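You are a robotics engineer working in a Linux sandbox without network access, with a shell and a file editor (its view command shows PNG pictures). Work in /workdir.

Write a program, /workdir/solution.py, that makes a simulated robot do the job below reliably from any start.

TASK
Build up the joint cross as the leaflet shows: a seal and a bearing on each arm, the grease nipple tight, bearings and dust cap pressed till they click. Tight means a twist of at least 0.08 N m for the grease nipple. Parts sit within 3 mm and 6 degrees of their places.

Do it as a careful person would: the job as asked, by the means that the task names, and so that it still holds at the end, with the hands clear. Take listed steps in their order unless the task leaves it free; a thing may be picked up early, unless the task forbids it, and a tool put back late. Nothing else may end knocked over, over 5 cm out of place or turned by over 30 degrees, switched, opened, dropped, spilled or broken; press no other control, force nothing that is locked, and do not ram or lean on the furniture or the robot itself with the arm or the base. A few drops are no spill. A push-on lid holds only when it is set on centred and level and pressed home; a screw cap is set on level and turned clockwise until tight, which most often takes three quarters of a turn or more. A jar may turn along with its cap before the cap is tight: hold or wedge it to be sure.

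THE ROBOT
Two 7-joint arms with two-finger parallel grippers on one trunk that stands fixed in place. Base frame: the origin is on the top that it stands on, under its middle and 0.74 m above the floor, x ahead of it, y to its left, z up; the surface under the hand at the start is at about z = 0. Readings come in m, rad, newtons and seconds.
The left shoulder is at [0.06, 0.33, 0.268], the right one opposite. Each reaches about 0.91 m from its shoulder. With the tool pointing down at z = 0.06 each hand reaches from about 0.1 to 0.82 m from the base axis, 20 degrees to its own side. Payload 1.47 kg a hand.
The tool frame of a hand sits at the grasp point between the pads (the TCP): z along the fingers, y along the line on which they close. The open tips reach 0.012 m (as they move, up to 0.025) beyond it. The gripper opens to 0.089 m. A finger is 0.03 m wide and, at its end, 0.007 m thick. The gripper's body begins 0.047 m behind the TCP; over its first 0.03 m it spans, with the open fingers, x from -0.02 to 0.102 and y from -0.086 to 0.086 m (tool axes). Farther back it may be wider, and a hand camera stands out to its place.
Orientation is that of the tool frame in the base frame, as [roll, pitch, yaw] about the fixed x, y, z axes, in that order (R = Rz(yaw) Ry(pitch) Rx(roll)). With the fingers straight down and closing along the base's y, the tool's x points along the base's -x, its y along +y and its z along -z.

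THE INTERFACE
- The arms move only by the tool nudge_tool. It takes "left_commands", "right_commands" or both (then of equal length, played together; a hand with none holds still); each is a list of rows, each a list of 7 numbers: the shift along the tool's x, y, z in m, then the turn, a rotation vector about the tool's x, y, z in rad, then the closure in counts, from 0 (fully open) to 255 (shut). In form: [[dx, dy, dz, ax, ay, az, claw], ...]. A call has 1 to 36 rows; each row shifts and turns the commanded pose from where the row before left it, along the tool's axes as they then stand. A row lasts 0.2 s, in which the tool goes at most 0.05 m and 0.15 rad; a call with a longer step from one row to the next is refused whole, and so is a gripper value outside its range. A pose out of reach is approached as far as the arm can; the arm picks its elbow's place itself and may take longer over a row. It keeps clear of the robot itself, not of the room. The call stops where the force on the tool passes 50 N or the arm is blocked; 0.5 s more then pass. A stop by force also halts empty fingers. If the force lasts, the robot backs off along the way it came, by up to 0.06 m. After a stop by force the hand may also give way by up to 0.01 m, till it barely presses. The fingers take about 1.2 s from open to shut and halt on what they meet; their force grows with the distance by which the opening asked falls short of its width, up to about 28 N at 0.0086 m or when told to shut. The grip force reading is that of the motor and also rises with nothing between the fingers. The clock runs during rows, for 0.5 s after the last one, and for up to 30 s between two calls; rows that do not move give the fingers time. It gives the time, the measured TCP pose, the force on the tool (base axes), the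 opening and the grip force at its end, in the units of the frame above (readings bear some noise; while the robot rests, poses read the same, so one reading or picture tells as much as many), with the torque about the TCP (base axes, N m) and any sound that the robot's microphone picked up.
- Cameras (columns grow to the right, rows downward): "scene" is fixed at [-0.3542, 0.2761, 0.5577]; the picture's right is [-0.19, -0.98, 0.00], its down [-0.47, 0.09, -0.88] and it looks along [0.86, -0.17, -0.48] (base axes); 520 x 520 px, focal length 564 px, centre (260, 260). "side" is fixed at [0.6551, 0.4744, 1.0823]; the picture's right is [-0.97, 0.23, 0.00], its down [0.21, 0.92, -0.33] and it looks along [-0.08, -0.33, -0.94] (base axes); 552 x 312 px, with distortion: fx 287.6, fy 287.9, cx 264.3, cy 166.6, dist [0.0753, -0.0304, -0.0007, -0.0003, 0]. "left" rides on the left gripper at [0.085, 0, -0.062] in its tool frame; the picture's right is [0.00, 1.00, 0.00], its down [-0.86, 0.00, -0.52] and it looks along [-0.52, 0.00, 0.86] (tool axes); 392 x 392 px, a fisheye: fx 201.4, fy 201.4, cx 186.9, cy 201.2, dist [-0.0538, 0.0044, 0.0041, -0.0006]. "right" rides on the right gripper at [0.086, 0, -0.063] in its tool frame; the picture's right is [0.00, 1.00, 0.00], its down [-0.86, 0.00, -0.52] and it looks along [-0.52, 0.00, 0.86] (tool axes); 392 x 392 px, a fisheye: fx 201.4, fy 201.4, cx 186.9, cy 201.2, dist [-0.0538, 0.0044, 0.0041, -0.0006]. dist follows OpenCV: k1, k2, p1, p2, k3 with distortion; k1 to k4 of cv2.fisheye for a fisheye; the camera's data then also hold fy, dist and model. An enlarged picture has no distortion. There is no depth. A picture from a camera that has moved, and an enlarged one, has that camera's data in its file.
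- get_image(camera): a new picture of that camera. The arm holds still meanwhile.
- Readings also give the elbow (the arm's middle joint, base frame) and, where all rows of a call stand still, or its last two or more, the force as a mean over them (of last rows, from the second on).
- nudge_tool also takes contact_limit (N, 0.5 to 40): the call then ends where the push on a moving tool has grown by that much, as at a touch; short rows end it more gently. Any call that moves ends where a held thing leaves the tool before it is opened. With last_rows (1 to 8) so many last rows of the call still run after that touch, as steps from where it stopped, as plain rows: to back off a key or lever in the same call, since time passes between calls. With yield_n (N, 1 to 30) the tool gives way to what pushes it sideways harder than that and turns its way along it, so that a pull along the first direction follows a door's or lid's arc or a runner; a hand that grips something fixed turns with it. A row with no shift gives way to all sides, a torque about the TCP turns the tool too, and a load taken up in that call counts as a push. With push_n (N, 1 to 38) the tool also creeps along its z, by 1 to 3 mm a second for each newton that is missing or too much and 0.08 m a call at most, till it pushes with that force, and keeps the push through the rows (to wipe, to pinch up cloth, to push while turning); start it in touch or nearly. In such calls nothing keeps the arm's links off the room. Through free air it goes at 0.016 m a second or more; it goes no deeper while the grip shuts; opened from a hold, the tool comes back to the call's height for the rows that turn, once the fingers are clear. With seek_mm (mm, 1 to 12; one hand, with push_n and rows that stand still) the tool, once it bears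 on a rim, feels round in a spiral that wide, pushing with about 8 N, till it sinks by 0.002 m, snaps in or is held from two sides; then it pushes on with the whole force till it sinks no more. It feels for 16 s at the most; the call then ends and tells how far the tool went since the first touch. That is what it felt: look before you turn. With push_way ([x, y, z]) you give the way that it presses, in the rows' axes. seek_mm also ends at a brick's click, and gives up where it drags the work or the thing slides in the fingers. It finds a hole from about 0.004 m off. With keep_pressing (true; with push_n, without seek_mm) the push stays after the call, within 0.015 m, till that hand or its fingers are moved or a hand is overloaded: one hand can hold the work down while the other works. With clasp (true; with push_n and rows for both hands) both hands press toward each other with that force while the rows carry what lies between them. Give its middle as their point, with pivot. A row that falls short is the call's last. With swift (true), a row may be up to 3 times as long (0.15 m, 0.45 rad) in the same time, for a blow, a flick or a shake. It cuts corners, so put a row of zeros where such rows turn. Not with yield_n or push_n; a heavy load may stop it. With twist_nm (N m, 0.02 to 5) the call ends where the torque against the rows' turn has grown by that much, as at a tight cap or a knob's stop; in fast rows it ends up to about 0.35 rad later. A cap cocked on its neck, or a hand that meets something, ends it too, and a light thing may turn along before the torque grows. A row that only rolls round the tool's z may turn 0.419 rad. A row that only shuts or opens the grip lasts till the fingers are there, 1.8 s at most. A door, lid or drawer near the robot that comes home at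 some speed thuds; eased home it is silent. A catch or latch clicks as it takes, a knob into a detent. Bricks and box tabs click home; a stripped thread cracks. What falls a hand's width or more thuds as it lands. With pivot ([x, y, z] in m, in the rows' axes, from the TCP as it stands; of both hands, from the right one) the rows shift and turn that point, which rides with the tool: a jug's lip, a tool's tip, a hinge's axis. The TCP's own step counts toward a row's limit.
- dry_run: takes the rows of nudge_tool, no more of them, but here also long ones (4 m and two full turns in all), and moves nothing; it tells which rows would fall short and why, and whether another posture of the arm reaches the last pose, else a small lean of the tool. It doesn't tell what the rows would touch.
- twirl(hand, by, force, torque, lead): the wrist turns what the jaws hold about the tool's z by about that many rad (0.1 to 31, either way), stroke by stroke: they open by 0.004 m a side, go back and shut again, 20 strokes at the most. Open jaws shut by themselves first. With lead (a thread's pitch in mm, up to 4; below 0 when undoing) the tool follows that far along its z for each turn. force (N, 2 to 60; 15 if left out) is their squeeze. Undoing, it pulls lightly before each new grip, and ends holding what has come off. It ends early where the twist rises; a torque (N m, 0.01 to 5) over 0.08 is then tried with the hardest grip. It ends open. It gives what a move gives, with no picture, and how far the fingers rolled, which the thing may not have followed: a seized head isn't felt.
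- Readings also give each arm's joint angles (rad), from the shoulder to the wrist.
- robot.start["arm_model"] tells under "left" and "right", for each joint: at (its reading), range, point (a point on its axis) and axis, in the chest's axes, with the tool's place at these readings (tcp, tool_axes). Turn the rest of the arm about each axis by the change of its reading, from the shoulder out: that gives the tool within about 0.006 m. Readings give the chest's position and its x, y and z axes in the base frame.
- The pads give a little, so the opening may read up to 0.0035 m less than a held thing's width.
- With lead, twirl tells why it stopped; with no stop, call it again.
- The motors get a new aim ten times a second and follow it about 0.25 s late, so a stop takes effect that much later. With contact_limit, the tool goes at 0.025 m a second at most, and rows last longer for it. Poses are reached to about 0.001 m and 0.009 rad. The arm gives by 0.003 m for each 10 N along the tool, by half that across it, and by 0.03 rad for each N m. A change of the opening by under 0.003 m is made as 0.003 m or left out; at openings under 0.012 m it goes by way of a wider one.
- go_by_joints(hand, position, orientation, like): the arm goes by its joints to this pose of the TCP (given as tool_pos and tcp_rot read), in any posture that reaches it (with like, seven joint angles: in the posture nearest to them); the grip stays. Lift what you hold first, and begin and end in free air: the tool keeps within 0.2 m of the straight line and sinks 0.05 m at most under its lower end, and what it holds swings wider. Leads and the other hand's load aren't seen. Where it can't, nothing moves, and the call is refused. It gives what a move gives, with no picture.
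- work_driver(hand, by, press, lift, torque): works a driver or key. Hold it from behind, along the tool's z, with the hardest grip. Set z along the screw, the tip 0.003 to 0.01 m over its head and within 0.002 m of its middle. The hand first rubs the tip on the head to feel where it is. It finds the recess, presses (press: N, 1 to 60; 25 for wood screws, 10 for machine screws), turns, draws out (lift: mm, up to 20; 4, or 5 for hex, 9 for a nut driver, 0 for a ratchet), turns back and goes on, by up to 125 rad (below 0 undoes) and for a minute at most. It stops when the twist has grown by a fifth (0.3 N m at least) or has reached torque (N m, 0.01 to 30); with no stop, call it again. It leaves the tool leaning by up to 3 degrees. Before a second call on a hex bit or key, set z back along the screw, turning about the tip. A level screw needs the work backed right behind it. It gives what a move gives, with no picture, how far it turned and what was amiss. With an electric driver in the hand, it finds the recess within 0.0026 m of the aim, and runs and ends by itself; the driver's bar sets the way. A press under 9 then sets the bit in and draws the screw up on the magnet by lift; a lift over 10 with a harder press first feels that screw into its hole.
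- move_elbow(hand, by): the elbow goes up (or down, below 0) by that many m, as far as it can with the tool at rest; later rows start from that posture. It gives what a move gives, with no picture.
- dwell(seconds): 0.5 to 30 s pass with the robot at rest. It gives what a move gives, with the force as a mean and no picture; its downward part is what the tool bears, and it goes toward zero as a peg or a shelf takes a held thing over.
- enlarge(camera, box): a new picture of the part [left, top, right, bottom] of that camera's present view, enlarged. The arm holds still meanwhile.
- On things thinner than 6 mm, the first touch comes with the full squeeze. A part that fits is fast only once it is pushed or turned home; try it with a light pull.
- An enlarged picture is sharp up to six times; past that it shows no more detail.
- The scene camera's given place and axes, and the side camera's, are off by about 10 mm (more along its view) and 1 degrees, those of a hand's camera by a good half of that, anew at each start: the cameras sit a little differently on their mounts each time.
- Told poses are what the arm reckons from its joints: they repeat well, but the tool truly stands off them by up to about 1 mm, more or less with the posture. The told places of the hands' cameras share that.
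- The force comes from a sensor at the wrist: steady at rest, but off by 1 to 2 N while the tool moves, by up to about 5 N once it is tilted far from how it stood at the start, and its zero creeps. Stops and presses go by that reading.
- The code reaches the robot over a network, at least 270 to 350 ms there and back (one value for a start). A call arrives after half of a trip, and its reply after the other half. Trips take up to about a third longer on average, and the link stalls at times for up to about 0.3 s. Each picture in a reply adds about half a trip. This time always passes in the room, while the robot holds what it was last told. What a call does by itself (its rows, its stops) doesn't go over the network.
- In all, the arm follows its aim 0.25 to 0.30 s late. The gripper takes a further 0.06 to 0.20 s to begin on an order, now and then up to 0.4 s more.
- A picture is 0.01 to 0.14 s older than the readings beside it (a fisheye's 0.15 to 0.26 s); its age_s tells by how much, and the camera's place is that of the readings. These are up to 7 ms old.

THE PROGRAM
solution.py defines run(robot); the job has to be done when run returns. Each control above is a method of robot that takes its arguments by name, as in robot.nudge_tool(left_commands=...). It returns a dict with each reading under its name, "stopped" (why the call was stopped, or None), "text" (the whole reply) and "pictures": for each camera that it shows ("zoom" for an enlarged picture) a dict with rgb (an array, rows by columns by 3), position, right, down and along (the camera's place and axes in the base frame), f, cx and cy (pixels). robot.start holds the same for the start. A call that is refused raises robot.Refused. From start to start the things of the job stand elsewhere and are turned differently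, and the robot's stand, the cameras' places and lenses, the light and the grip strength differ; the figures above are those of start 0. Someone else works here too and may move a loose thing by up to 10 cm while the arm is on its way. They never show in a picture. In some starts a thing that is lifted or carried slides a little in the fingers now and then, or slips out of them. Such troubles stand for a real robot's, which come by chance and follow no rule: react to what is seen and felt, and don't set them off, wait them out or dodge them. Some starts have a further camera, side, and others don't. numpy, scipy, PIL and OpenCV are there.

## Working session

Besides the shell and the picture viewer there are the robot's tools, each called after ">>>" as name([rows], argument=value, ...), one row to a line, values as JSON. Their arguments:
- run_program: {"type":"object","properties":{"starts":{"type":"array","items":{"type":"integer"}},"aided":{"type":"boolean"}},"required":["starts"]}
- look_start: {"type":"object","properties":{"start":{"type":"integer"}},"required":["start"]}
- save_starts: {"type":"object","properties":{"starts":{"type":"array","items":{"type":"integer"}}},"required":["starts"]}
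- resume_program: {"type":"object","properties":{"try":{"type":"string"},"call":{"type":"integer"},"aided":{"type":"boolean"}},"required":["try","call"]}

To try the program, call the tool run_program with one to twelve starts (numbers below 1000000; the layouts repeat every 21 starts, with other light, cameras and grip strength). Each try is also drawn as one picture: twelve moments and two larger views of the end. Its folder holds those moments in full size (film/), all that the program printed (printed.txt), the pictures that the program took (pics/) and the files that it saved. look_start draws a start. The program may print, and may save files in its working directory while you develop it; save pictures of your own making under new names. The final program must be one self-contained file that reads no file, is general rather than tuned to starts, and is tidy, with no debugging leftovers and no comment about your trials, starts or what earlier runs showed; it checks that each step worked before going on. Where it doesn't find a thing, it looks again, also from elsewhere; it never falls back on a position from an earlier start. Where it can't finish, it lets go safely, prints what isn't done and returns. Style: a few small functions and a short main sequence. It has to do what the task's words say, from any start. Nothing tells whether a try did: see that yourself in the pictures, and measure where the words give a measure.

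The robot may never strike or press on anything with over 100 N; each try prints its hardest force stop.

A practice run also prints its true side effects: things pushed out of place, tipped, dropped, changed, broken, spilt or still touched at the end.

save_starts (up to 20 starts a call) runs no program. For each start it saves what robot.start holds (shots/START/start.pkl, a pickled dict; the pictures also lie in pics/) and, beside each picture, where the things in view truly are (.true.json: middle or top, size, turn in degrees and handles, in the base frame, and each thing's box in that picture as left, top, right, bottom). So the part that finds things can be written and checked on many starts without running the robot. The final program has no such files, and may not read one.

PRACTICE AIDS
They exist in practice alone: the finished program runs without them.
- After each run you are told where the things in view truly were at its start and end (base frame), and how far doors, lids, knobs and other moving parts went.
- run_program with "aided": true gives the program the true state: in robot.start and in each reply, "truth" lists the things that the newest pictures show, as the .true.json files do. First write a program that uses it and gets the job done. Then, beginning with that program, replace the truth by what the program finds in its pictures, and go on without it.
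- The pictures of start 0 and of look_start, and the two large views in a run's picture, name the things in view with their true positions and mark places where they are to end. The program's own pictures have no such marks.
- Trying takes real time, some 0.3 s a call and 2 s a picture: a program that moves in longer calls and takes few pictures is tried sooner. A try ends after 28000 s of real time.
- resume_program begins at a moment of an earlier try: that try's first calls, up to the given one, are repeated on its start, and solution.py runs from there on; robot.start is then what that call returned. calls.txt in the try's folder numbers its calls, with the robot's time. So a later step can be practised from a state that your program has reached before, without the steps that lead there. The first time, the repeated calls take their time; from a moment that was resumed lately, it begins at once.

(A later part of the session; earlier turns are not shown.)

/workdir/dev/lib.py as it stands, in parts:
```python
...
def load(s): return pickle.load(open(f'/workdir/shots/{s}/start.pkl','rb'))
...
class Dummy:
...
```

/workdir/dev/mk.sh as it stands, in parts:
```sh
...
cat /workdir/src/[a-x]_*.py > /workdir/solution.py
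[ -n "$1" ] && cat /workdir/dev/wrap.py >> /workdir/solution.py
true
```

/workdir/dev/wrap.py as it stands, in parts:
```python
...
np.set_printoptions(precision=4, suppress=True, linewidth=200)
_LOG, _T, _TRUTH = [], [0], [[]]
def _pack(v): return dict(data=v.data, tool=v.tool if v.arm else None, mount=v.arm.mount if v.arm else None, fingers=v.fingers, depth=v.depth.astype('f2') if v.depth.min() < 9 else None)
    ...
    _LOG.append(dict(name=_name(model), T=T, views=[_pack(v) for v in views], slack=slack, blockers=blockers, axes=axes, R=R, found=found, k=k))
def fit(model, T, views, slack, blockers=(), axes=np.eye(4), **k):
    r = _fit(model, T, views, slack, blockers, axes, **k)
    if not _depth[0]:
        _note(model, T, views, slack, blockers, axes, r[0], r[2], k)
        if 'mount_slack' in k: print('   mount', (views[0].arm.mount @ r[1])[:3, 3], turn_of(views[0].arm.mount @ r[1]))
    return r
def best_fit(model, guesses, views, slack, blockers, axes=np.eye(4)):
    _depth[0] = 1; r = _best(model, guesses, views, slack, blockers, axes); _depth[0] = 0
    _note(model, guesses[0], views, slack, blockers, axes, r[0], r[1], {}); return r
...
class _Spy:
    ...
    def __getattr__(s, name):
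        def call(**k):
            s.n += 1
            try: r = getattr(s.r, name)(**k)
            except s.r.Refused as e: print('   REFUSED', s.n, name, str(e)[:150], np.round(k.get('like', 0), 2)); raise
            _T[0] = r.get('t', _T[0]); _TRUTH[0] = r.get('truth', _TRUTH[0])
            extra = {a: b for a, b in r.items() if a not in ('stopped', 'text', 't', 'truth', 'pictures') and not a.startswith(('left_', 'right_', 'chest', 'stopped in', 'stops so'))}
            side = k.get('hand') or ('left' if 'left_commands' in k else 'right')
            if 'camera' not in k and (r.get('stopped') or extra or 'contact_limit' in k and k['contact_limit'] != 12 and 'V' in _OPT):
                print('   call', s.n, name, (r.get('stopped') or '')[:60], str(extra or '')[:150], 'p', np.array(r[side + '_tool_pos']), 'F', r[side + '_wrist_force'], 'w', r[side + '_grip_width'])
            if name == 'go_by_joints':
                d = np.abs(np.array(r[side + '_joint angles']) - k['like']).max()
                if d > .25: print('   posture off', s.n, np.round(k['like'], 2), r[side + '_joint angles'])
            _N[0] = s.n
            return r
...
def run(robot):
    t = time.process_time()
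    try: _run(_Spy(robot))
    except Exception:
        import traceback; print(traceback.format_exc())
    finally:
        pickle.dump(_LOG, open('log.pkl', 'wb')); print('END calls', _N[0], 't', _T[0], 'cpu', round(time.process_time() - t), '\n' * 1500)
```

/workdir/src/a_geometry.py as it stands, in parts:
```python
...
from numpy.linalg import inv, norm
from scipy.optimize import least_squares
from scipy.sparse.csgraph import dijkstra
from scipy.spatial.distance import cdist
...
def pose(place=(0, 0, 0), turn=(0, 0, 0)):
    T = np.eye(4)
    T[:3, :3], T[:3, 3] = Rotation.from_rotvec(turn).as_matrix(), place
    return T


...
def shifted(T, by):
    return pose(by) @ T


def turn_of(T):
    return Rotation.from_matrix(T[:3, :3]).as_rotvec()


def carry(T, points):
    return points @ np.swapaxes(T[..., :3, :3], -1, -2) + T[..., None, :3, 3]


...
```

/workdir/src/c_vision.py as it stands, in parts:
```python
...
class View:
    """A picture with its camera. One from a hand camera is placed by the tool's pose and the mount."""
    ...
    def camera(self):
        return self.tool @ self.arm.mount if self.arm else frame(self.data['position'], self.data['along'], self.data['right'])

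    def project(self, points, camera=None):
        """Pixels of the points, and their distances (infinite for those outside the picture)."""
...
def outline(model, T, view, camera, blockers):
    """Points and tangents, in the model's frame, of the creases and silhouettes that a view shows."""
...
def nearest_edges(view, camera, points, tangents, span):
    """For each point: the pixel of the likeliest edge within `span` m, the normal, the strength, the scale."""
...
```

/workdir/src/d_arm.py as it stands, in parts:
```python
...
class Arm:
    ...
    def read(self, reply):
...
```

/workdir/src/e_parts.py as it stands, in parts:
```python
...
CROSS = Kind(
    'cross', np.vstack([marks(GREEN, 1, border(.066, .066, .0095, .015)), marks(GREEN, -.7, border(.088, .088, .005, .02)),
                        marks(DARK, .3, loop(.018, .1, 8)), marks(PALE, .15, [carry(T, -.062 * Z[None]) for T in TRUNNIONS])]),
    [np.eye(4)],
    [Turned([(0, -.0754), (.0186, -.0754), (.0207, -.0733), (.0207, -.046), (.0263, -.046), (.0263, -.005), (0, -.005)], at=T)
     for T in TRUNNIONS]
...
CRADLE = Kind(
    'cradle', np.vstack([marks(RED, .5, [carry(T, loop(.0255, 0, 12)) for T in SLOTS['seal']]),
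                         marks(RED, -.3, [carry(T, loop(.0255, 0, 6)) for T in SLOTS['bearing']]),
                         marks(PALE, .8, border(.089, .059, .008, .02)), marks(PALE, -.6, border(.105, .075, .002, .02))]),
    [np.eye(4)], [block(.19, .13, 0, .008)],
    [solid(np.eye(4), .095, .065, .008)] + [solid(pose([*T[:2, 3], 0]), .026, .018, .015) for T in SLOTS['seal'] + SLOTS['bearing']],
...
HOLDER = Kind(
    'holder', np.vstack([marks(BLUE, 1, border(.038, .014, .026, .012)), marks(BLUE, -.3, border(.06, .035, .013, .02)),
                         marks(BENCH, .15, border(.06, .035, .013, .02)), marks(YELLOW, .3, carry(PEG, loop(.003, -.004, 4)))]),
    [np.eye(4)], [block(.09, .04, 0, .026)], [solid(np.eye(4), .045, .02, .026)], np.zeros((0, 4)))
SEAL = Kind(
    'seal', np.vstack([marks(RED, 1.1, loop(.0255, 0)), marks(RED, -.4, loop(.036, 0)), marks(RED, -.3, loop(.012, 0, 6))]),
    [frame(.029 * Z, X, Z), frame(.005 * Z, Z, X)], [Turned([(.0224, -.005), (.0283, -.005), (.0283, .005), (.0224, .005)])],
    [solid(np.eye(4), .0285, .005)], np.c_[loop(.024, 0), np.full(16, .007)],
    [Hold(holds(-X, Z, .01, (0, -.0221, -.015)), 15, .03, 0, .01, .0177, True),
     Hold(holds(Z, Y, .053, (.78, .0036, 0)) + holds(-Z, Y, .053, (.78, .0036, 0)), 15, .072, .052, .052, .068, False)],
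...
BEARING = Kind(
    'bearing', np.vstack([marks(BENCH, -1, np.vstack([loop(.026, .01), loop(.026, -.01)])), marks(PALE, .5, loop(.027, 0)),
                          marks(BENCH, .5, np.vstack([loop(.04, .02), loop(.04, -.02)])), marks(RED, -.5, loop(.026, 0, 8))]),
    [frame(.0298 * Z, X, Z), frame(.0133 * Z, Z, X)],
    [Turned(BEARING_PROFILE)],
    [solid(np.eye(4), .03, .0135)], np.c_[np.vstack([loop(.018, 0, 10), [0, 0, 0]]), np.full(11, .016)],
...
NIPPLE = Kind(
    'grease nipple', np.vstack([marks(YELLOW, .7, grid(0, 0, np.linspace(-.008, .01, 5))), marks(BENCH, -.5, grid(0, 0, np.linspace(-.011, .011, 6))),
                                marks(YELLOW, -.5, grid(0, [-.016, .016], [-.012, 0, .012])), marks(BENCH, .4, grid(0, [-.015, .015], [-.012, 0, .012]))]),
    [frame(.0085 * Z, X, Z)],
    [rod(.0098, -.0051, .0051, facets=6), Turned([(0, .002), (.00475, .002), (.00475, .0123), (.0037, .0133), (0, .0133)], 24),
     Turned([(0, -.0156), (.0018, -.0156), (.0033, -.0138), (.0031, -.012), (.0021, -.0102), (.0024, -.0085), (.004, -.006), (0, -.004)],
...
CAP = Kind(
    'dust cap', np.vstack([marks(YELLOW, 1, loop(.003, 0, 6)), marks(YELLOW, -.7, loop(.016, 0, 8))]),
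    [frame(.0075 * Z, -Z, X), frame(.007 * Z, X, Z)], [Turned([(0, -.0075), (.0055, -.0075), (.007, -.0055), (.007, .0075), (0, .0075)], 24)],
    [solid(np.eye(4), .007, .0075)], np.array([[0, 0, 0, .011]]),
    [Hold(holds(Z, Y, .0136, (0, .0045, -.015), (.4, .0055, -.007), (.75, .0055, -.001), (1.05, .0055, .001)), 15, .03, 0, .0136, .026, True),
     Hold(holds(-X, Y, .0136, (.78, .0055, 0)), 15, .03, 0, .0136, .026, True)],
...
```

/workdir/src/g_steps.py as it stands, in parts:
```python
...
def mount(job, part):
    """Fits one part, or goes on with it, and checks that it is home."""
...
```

```bash
cd /workdir; grep -v '^$' runs/016_start6/printed.txt | sed -E "s/\{\"(right|left) joints allow[^}]*\}//" | grep -v "nudge_tool   p.*F \[-\?[0-3]\.[0-9], -\?[0-3]\.[0-9], -\?[0-3]\.[0-9]\]" | cut -c1-190 | head -120
```

```text
   spot leaflet 0.92 [ 0.499 -0.018  0.   ] x [ 0.65 -0.76  0.  ] z [0. 0. 1.]
   spot cross 0.72 [ 0.412 -0.268  0.   ] x [0.71 0.7  0.  ] z [0. 0. 1.]
   spot cradle 1.09 [ 0.237 -0.122  0.   ] x [ 0.71 -0.71  0.  ] z [0. 0. 1.]
   spot cradle 1.00 [0.133 0.129 0.   ] x [ 0.48 -0.88  0.  ] z [0. 0. 1.]
   spot cross 0.67 [ 0.412 -0.265  0.   ] x [-0.74  0.67  0.  ] z [0. 0. 1.]
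   #0 calibrate cross found 0.87 at [ 0.414 -0.265  0.   ] moved [ 1.8 -0.2  0. ] turn [ 0.    0.   -0.04] 
   mount [ 0.0869 -0.0037 -0.0607] [-0.4307 -0.4118  1.5345]
   spot holder 1.20 [ 0.537 -0.46   0.   ] x [ 0.57 -0.82  0.  ] z [0. 0. 1.]
[22 t41] mount ==== seal
   spot cradle 1.12 [ 0.236 -0.12   0.   ] x [ 0.7  -0.71  0.  ] z [0. 0. 1.]
   #1 sight seal found 0.80 at [ 0.242  -0.1862  0.041 ] moved [-0.5 -2.6  4. ] turn [-0.002  0.002  0.025] truth-fit [-2.   1.2 -4. ]
[27 t49] take right seal hold 0 tilt 0
[31 t61] put_on w 0.0099
   #2 measure_held seal found 0.97 at [ 0.5071 -0.2633  0.0756] moved [-1.1  0.   2.3] turn [-0.004  0.004  0.003] truth-fit [-0.1  1.3 -1.6]
   #3 put_on cross found 0.77 at [ 0.4136 -0.2648 -0.0008] moved [-0.4  0.2 -0.8] turn [ 0.  0. -0.] 
   call 37 nudge_tool stopped in row 10 (right hand): the force on the tool change  p [ 0.4918 -0.2666  0.1283] F [0.8, -0.3, 1.7] w 0.0099
   #4 measure_held seal found 0.89 at [ 0.5058 -0.2622  0.0752] moved [-1.  -0.   0.5] turn [-0.007 -0.     0.001] truth-fit [-0.8  0.2 -1.2]
   #5 put_on cross found 0.79 at [ 0.4136 -0.2649 -0.0008] moved [-0.4  0.1 -0.8] turn [ 0.  0. -0.] 
   call 42 nudge_tool stopped in row 17 (right hand): the force on the tool change  p [ 0.4829 -0.2672  0.1284] F [-2.6, -0.4, 4.0] w 0.0099
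[44 t88] push_home 
   call 49 nudge_tool stopped in row 30 (right hand): the force on the tool change  p [ 0.4846 -0.2643  0.0968] F [1.0, 0.1, 0.3] w 0.0444
   #6 short_of_seat seal found 0.77 at [ 0.4652 -0.2647  0.0778] moved [-0.3  0.1 -0.2] turn [-0.004  0.013  0.036] truth-fit [-0.2 -0.3 -0.8]
[53 t109] mount ==== seal
   spot cradle 0.90 [ 0.235 -0.121  0.   ] x [ 0.68 -0.74  0.  ] z [0. 0. 1.]
   #7 sight seal found 0.67 at [ 0.1711 -0.1154  0.041 ] moved [-0.5 -4.1  4. ] turn [ 0.003 -0.015  0.08 ] truth-fit [-2.1  0.4 -4. ]
[59 t117] take right seal hold 0 tilt 0
[63 t128] put_on w 0.0099
   #8 measure_held seal found 0.97 at [ 0.4127 -0.1713  0.0765] moved [-0.8  0.   1.7] turn [-0.012  0.004  0.009] truth-fit [-1.7 -0.7 -2.5]
   #9 put_on cross found 0.75 at [ 0.4136 -0.2649 -0.0006] moved [-0.4  0.1 -0.6] turn [ 0.  0. -0.] 
   call 68 nudge_tool stopped in row 7 (right hand): the force on the tool changed  p [ 0.4137 -0.1849  0.1258] F [-0.4, 0.8, 0.0] w 0.0099
   #10 measure_held seal found 0.91 at [ 0.4117 -0.1719  0.076 ] moved [-1.5 -0.   1.2] turn [-0.007  0.002  0.005] truth-fit [ 0.3 -1.1 -1. ]
   #11 put_on cross found 0.75 at [ 0.4138 -0.265  -0.0007] moved [-0.2  0.  -0.7] turn [ 0.  0. -0.] 
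   call 73 nudge_tool stopped in row 9 (right hand): the force on the tool changed  p [ 0.4161 -0.1872  0.1278] F [-0.4, 0.3, 0.7] w 0.0099
   #12 measure_held seal found 0.90 at [ 0.413  -0.1712  0.0756] moved [-0.1  0.   0.2] turn [ 0.001  0.001 -0.   ] truth-fit [ 0.  -0.8 -0.6]
   #13 put_on cross found 0.74 at [ 0.4137 -0.265  -0.0007] moved [-0.3  0.1 -0.8] turn [ 0.  0. -0.] 
[81 t164] push_home 
   call 86 nudge_tool stopped in row 30 (right hand): the force on the tool change  p [ 0.414  -0.1939  0.0957] F [0.1, 1.0, 0.1] w 0.0444
   #14 short_of_seat seal found 0.81 at [ 0.4142 -0.2138  0.0779] moved [-0.1 -0.5 -0.3] turn [0.009 0.018 0.002] truth-fit [-0.2 -0.2 -0.9]
[90 t186] mount ==== seal
   spot cradle 1.13 [0.13  0.131 0.   ] x [ 0.44 -0.9   0.  ] z [0. 0. 1.]
   #15 sight seal found 0.83 at [0.1194 0.0659 0.0405] moved [ 3.2 -2.5  3.5] turn [-0.002  0.011  0.063] truth-fit [-1.4  2.1 -3.5]
[96 t195] take right seal hold 0 tilt 0
[102 t210] put_on w 0.0099
   #16 measure_held seal found 1.00 at [ 0.3202 -0.2663  0.076 ] moved [-0.7 -0.3  2.1] turn [-0.001  0.005 -0.001] truth-fit [-0.2 -1.7 -2. ]
   #17 put_on cross found 0.75 at [ 0.4139 -0.265  -0.0004] moved [-0.1  0.  -0.4] turn [ 0.  0. -0.] 
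   call 110 nudge_tool stopped in row 7 (right hand): the force on the tool changed  p [ 0.3335 -0.2647  0.1267] F [-1.2, 0.0, 0.4] w 0.0099
   #18 measure_held seal found 0.89 at [ 0.3213 -0.2666  0.0764] moved [-1.5  0.   1.2] turn [ 0.  0. -0.] truth-fit [-0.3 -0.4 -1.4]
   #19 put_on cross found 0.75 at [ 0.4137 -0.265  -0.0001] moved [-0.3  0.1 -0.2] turn [ 0.  0. -0.] 
   call 116 nudge_tool stopped in row 8 (right hand): the force on the tool changed  p [ 0.3357 -0.2624  0.1287] F [-0.1, -0.3, 0.6] w 0.0099
   #20 measure_held seal found 0.89 at [ 0.3209 -0.266   0.077 ] moved [-0.5 -0.   0.3] turn [ 0.     0.001 -0.001] truth-fit [ 0.1 -0.  -1. ]
   #21 put_on cross found 0.76 at [ 0.414  -0.265  -0.0001] moved [ 0.   0.  -0.2] turn [ 0.  0. -0.] 
   call 122 nudge_tool stopped in row 9 (right hand): the force on the tool changed  p [ 0.3361 -0.2636  0.129 ] F [-0.2, 0.4, 0.9] w 0.0099
   #22 measure_held seal found 0.92 at [ 0.3206 -0.2666  0.0777] moved [-0.1 -0.   0.1] turn [ 0.001  0.002 -0.001] truth-fit [ 0.4  0.6 -0.7]
   #23 put_on cross found 0.74 at [ 0.4139 -0.2651 -0.0002] moved [-0.1 -0.  -0.3] turn [ 0.  0. -0.] 
[128 t261] push_home 
   call 133 nudge_tool stopped in row 29 (right hand): the force on the tool change  p [ 0.3429 -0.2651  0.0965] F [-0.9, 0.2, 0.5] w 0.0449
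   #24 short_of_seat seal found 0.83 at [ 0.3639 -0.2648  0.0791] moved [ 1.  -0.5  0.9] turn [-0.001  0.013 -0.015] truth-fit [-0.9 -0.2 -1.1]
[137 t282] mount ==== seal
   spot cradle 0.90 [0.131 0.13  0.   ] x [ 0.45 -0.89  0.  ] z [0. 0. 1.]
   #25 sight seal found 0.86 at [0.0708 0.1535 0.0408] moved [-1.6 -3.4  3.8] turn [ 0.001 -0.021  0.06 ] truth-fit [-0.8  1.5 -3.8]
[144 t292] take right seal hold 0 tilt 1
[150 t307] put_on w 0.0099
   #26 measure_held seal found 0.98 at [ 0.4158 -0.358   0.076 ] moved [-0.9 -0.   2.6] turn [-0.037  0.004  0.043] truth-fit [ 1.2  1.  -1. ]
   #27 put_on cross found 0.72 at [ 0.4138 -0.2648 -0.0006] moved [-0.2  0.3 -0.6] turn [ 0.  0. -0.] 
   call 157 nudge_tool stopped in row 6 (right hand): the force on the tool changed  p [ 0.4004 -0.3442  0.1251] F [0.1, -0.7, -0.2] w 0.0097
   #28 measure_held seal found 0.91 at [ 0.4144 -0.3578  0.0773] moved [-0.7 -0.   0.6] turn [-0.    -0.001 -0.002] truth-fit [ 0.6  0.8 -1.3]
   #29 put_on cross found 0.75 at [ 0.4137 -0.2649 -0.0006] moved [-0.3  0.2 -0.6] turn [ 0.  0. -0.] 
   call 163 nudge_tool stopped in row 8 (right hand): the force on the tool changed  p [ 0.4    -0.3428  0.1265] F [-0.8, -0.7, 0.5] w 0.0097
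   #30 measure_held seal found 0.91 at [ 0.4152 -0.3582  0.0764] moved [-0.3  0.   0.2] turn [-0.     0.    -0.001] truth-fit [ 0.8  1.2 -1.4]
   #31 put_on cross found 0.73 at [ 0.4137 -0.2648 -0.0005] moved [-0.3  0.3 -0.5] turn [ 0.  0. -0.] 
   call 169 nudge_tool stopped in row 9 (right hand): the force on the tool changed  p [ 0.3988 -0.3415  0.1267] F [-0.6, -0.7, 0.8] w 0.0097
   #32 measure_held seal found 0.91 at [ 0.4141 -0.3586  0.077 ] moved [-0.5  0.1  0.4] turn [-0.003 -0.005 -0.001] truth-fit [-0.1  0.6 -1. ]
   #33 put_on cross found 0.74 at [ 0.4138 -0.2649 -0.0006] moved [-0.2  0.1 -0.6] turn [ 0.  0. -0.] 
   call 175 nudge_tool stopped in row 7 (right hand): the force on the tool changed  p [ 0.3981 -0.3433  0.1253] F [-0.1, -0.2, 0.6] w 0.0097
   #34 measure_held seal found 0.91 at [ 0.4127 -0.3588  0.0751] moved [0.  0.1 0. ] turn [-0.    -0.003 -0.   ] truth-fit [ 0.3  0.8 -1.1]
   #35 put_on cross found 0.75 at [ 0.4136 -0.2651 -0.0006] moved [-0.4 -0.1 -0.6] turn [ 0.  0. -0.] 
[183 t366] push_home 
   call 188 nudge_tool stopped in row 30 (right hand): the force on the tool change  p [ 0.4141 -0.3358  0.0966] F [0.0, -0.8, 0.4] w 0.0449
   #36 short_of_seat seal found 0.73 at [ 0.4137 -0.3173  0.0787] moved [ 0.6 -0.6 -1.3] turn [0.001 0.017 0.007] truth-fit [-0.7  1.3 -1.7]
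[192 t387] mount ==== bearing
   spot cradle 0.70 [ 0.233 -0.117  0.   ] x [ 0.72 -0.7   0.  ] z [0. 0. 1.]
   #37 sight bearing found 0.65 at [ 0.2926 -0.1311  0.0385] moved [-0.9 -4.3  0.7] turn [-0.    -0.017  0.002] truth-fit [-0.6  0.1 -0.5]
[198 t395] take right bearing hold 0 tilt 0
[204 t410] put_on w 0.0605
   #38 measure_held bearing found 0.88 at [ 0.514  -0.2647  0.0764] moved [-1.3 -0.   1.7] turn [-0.     0.007 -0.002] truth-fit [ 1.  -0.3  0.6]
   #39 put_on cross found 0.61 at [ 0.4127 -0.2651 -0.0002] moved [-1.3 -0.1 -0.3] turn [ 0.  0. -0.] 
   call 212 nudge_tool stopped in row 23 (right hand): the force on the tool change  p [ 0.4856 -0.265   0.0937] F [1.1, 0.1, -3.5] w 0.0605
   call 213 nudge_tool   p [ 0.485 -0.265  0.094] F [21.5, 1.1, -13.5] w 0.0605
   call 214 nudge_tool   p [ 0.485 -0.265  0.094] F [19.7, 1.1, -12.8] w 0.0605
[216 t436] push_home 
   call 222 nudge_tool   p [ 0.5119 -0.2651  0.0978] F [29.3, 0.4, -6.4] w 0.0
   call 223 nudge_tool   p [ 0.5119 -0.2651  0.0978] F [29.5, 0.3, -6.2] w 0.0
   call 224 nudge_tool   p [ 0.5126 -0.265   0.0969] F [6.1, -1.1, 0.2] w 0.0
   #40 short_of_seat bearing found 0.86 at [ 0.4839 -0.2651  0.0789] moved [ 0.8 -0.4  1.5] turn [-0.    -0.011  0.04 ] truth-fit [ 0.1  0.1 -0.9]
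[226 t457] mount ==== bearing
   spot cradle 0.73 [ 0.231 -0.126  0.   ] x [ 0.72 -0.69  0.  ] z [0. 0. 1.]
   #41 sight bearing found 0.60 at [ 0.2219 -0.0607  0.0387] moved [2.6 5.1 0.9] turn [ 0.028 -0.092 -0.001] truth-fit [-0.9 -0.3 -0.7]
[232 t467] take right bearing hold 0 tilt 5
[238 t482] put_on w 0.0605
   #42 measure_held bearing found 0.89 at [ 0.4137 -0.366   0.0771] moved [ 1.2 -0.2  1.1] turn [-0.     0.074 -0.031] truth-fit [ 0.3  1.  -0.1]
   #43 put_on cross found 0.89 at [ 0.413  -0.2654 -0.0002] moved [-1.  -0.4 -0.3] turn [ 0.  0. -0.] 
   call 244 nudge_tool stopped in row 23 (right hand): the force on the tool change  p [ 0.4136 -0.3379  0.0926] F [-1.1, -1.9, -3.4] w 0.0605
   call 245 nudge_tool   p [ 0.4137 -0.3339  0.0932] F [0.4, -18.3, -4.3] w 0.0605
   call 246 nudge_tool   p [ 0.4137 -0.3338  0.0932] F [-1.4, -16.3, -2.2] w 0.0605
   #44 short_of_seat bearing found 0.88 at [ 0.4137 -0.3341  0.0791] moved [ 1.1 -0.7  2.4] turn [-0.007 -0.011  0.086] truth-fit [ 0.3 -0.9 -1.1]
the bearing is not home
[249 t507] recover !!!!
[251 t512] mount ==== bearing
   spot cradle 0.70 [0.126 0.127 0.   ] x [-0.48  0.87  0.  ] z [0. 0. 1.]
   #45 sight bearing found 0.67 at [0.1848 0.1049 0.0355] moved [ 3.9  5.  -2.3] turn [-0.019 -0.012  0.025] truth-fit [-0.8 -0.9  2.5]
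[257 t518] take right bearing hold 0 tilt 1
[261 t530] put_on w 0.0605
   #46 measure_held bearing found 0.85 at [ 0.3125 -0.266   0.0798] moved [ 0.6 -0.1 -1.7] turn [ 0.001 -0.04   0.01 ] truth-fit [0.5 0.  0.2]
   #47 put_on cross found 0.88 at [ 0.4136 -0.2644  0.0002] moved [-0.4  0.6  0.2] turn [ 0.  0. -0.] 
   call 269 nudge_tool stopped in row 23 (right hand): the force on the tool change  p [ 0.34   -0.2653  0.0901] F [-3.3, 0.1, -3.2] w 0.0605
   call 270 nudge_tool   p [ 0.3429 -0.265   0.09  ] F [-18.4, 2.2, 3.3] w 0.0605
   call 271 nudge_tool   p [ 0.3429 -0.265   0.09  ] F [-17.6, 1.5, 3.0] w 0.0605
   #48 short_of_seat bearing found 0.86 at [ 0.3451 -0.2652  0.0792] moved [ 1.1 -0.2  2.5] turn [ 0.001 -0.002 -0.073] truth-fit [-1.1  0.2 -1.2]
the bearing is not home
[274 t559] recover !!!!
```

```bash
cd /workdir; python - <<'E'
s=open('src/c_vision.py').read()
a=s.index('def fit('); b=s.index('def best_fit(')
s=s[:a]+'''def fit(model, T, views, slack, blockers=(), axes=np.eye(4), mount_slack=0, spans=(.003, .002, .0012, .0007, .0005), start=0):
    """Moves a model, by about `slack` along and round the given axes, till its edges lie on those seen.

    With `mount_slack`, the hand camera's mount is moved too. The model may also swell a little, as blur
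    makes it do. Gives the pose, the mount's change and the share of the outline that was found.
    """
    prior, pivot = np.r_[slack, np.zeros(6) + mount_slack, .012], shifted(axes, T[:3, 3] - axes[:3, 3])
    values, found, own = np.r_[np.zeros(6) + start, np.zeros(7)], 0, inv(pivot) @ T

    def unpack(values):
        x = values * prior
        return pivot @ pose(x[:3], x[3:6]) @ own, pose(x[6:9], x[9:12]), 1 + x[12]

    def misses(values):
        place, change, swell = unpack(values)
        return np.concatenate([((view.project(carry(place, swell * points), view.camera() @ change)[0] - pixels) * normal).sum(1)
                               / max(1, .0002 * scale) for view, points, pixels, normal, _, scale in seen])

    for span in spans:
        (place, change, swell), seen = unpack(values), []
        for view in views:
            points, tangents = outline(model, place, view, view.camera() @ change, blockers)
            if len(points) > 5:
                edges = nearest_edges(view, view.camera() @ change, carry(place, swell * points), tangents @ place[:3, :3].T, span)
                seen.append((view, points, *edges))
        if not seen:
            break
        miss, strength = misses(values), np.concatenate([item[4] for item in seen])
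        slope = np.stack([(misses(values + step) - miss) / .01 if free else 0 * miss for step, free in zip(.01 * np.eye(13), prior)], 1)
        step = np.zeros(13)
        for _ in range(8):
            weight = strength ** 2 / (1 + ((miss + slope @ step) / max(.5, span / .001)) ** 2) * min(1, 60 * len(seen) / len(miss))
            step = -np.linalg.solve(slope.T * weight @ slope + np.eye(13), slope.T * weight @ miss + values)
        values = values + step
        found = np.mean((np.abs(misses(values)) < 1.2) * np.minimum(2 * strength, 1))
    return *unpack(values)[:2], found


def best_fit(model, guesses, views, slack, blockers, axes=np.eye(4)):
    """The best fit from several guesses, tried from further off if none is good: pose and share found."""
    random, fits = np.random.default_rng(0), []
    for scatter in (0, 1, 1, 1.5, 1.5, 2, 2, 3, 3, 3):
        start = scatter * random.normal(size=6)
        fits += [fit(model, T, views, slack, blockers, axes, start=start)[::2] for T in guesses]
        if max(found for _, found in fits) > .7:
            break
    return max(fits, key=lambda item: item[1])


'''
open('src/c_vision.py','w').write(s)
s=open('src/a_geometry.py').read()
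s=s.replace("from scipy.optimize import least_squares\n","")
open('src/a_geometry.py','w').write(s)
s=open('dev/wrap.py').read()
s=s.replace("_LOG, _T,","_out = open('log.txt', 'w')\n_print = print\ndef print(*a, **k): _print(*a, **k, file=_out, flush=True)\n_LOG, _T,")
s=s.replace("'stopped in', 'stops so'))","'stopped in', 'stops so', 'left joints', 'right joints'))")
s=s.replace(", '\\n' * 1500)",")").replace("(r.get('stopped') or '')[:60]","(r.get('stopped') or '').replace('stopped in ','').replace('the force on the tool ','')[:45]")
open('dev/wrap.py','w').write(s)
E
cat >> dev/lib.py <<'E'
def unlog(e):
    V=[]
    for p in e['views']:
        v=View(p['data']); v.fingers=p['fingers']
        if p['tool'] is not None: v.arm=Dummy(p['tool'],0,p['mount']); v.tool=p['tool']
        if p['depth'] is not None: v.depth=p['depth'].astype('f4')
        V.append(v)
    return V
def model_of(e): return {k.name:k for k in (SEAL,BEARING,NIPPLE,CAP,CROSS,CRADLE,HOLDER)}[e['name']].model
def log(r): return pickle.load(open(glob.glob(f'/workdir/runs/{r}*/log.pkl')[0],'rb'))
E
grep -n "heard" runs/016_start6/printed.txt | sed -E "s/\"(right|left) joints allow[^]]*\]//" | cut -c1-120; cd dev; python - <<'E'
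from lib import *
L=log('016'); e=L[0]; V=unlog(e); t=time.time()
C,ch,f=fit(CROSS.model,e['T'],V,e['slack'],e['blockers'],**e['k']); M=V[0].arm.mount@ch; print(C[:3,3],M[:3,3],turn_of(M),f,time.time()-t)
for sub in ([0,1,2],[2,3,4],[0,1,3,4]):
    C2,ch,f=fit(CROSS.model,e['T'],[V[i] for i in sub],e['slack'],e['blockers'],**e['k']); M2=V[0].arm.mount@ch; print(C2[:3,3],M2[:3,3],turn_of(M2),f)
for i in (1,7,15,25,37,41,45):
    e=L[i]; V=unlog(e); V[0].arm.mount=M; T=shifted(e['T'],C[2,3]*Z)
    R,f=best_fit(model_of(e),[T],V,[.003,.003,0,0,0,.06],e['blockers']); print(i,e['name'],R[:3,3],np.degrees(np.arctan2(R[1,2],R[0,2]))+90,round(f,2))
for i in (3,9,17,27,39,43,47):
    e=L[i]; V=unlog(e); V[0].arm.mount=M
    R,_,f=fit(CROSS.model,C,V,[.0007,.0007,.0004,0,0,0],e['blockers'],**e['k']); print(i,1000*(R-C)[:3,3],round(f,2))
for i in (6,14,24,36,40,44,48):
    e=L[i]; V=unlog(e); V[0].arm.mount=M; T=C@inv(L[0]['R'])@e['T']
    R,f=best_fit(model_of(e),[T],V,[.0005,.0005,.004,.01,.01,0],e['blockers'],T); print(i,1000*(inv(T)@R)[:3,3],round(f,2))
E
```

```text
212:   call 222 nudge_tool  {, 'heard': 'snap'} p [ 0.5119 -0.2651  0.0978] F [29.3, 0.4, -6.4] w 0.0
234:   call 245 nudge_tool  {, 'heard': 'snap'} p [ 0.4137 -0.3339  0.0932] F [0.4, -18.3, -4.3] w 0.0605
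259:   call 270 nudge_tool  {, 'heard': 'snap'} p [ 0.3429 -0.265   0.09  ] F [-18.4, 2.2, 3.3] w 0.0605
369:   call 371 nudge_tool  {, 'heard': 'snap'} p [ 0.4134 -0.1931  0.0941] F [-0.4, 20.8, -8.7] w 0.0605
[ 0.414  -0.265   0.0001] [ 0.0866 -0.0037 -0.0602] [-0.4301 -0.4121  1.5318] 0.8651982 1.5711324214935303
[ 0.4141 -0.2651 -0.0001] [ 0.0868 -0.0033 -0.0601] [-0.4296 -0.414   1.5327] 0.84845537
[ 0.414  -0.265  -0.0001] [ 0.0868 -0.0036 -0.0595] [-0.4311 -0.415   1.5294] 0.88447344
[ 0.414  -0.265   0.0001] [ 0.0866 -0.0037 -0.0604] [-0.4295 -0.4119  1.531 ] 0.86244214
1 seal [ 0.2411 -0.1853  0.0371] -44.07083559911692 0.84
7 seal [ 0.1693 -0.1143  0.0371] -44.082652632023496 0.89
15 seal [0.119  0.0668 0.0371] -60.19472750624735 0.88
25 seal [0.0697 0.1547 0.0371] -60.15658596192543 0.89
37 bearing [ 0.2921 -0.1316  0.0379] -43.9465581344418 0.6
41 bearing [ 0.2218 -0.0609  0.0379] -42.98504130943908 0.68
45 bearing [0.1835 0.1042 0.0379] -59.36338765562863 0.59
3 [ 0.2396 -0.3105 -0.1339] 0.77
9 [-0.0055  0.6107 -0.1442] 0.76
17 [-0.502   0.2616 -0.1593] 0.76
27 [-0.5317 -0.2466 -0.2161] 0.74
39 [-0.2059 -0.337   0.0406] 0.58
43 [-1.201  -0.4469 -0.0471] 0.93
47 [ 0.0337  0.7933 -0.0004] 0.87
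6 [-0.0949 -0.1081 -0.6495] 0.75
14 [-0.0831 -0.5997 -0.6825] 0.78
24 [-0.0052 -0.3514  0.1682] 0.81
36 [-0.0143 -0.5731 -1.2559] 0.73
40 [ 0.0717 -0.629   1.8511] 0.88
44 [ 0.035 -0.898  1.825] 0.85
48 [ 0.0153 -0.3949  1.9116] 0.86
```

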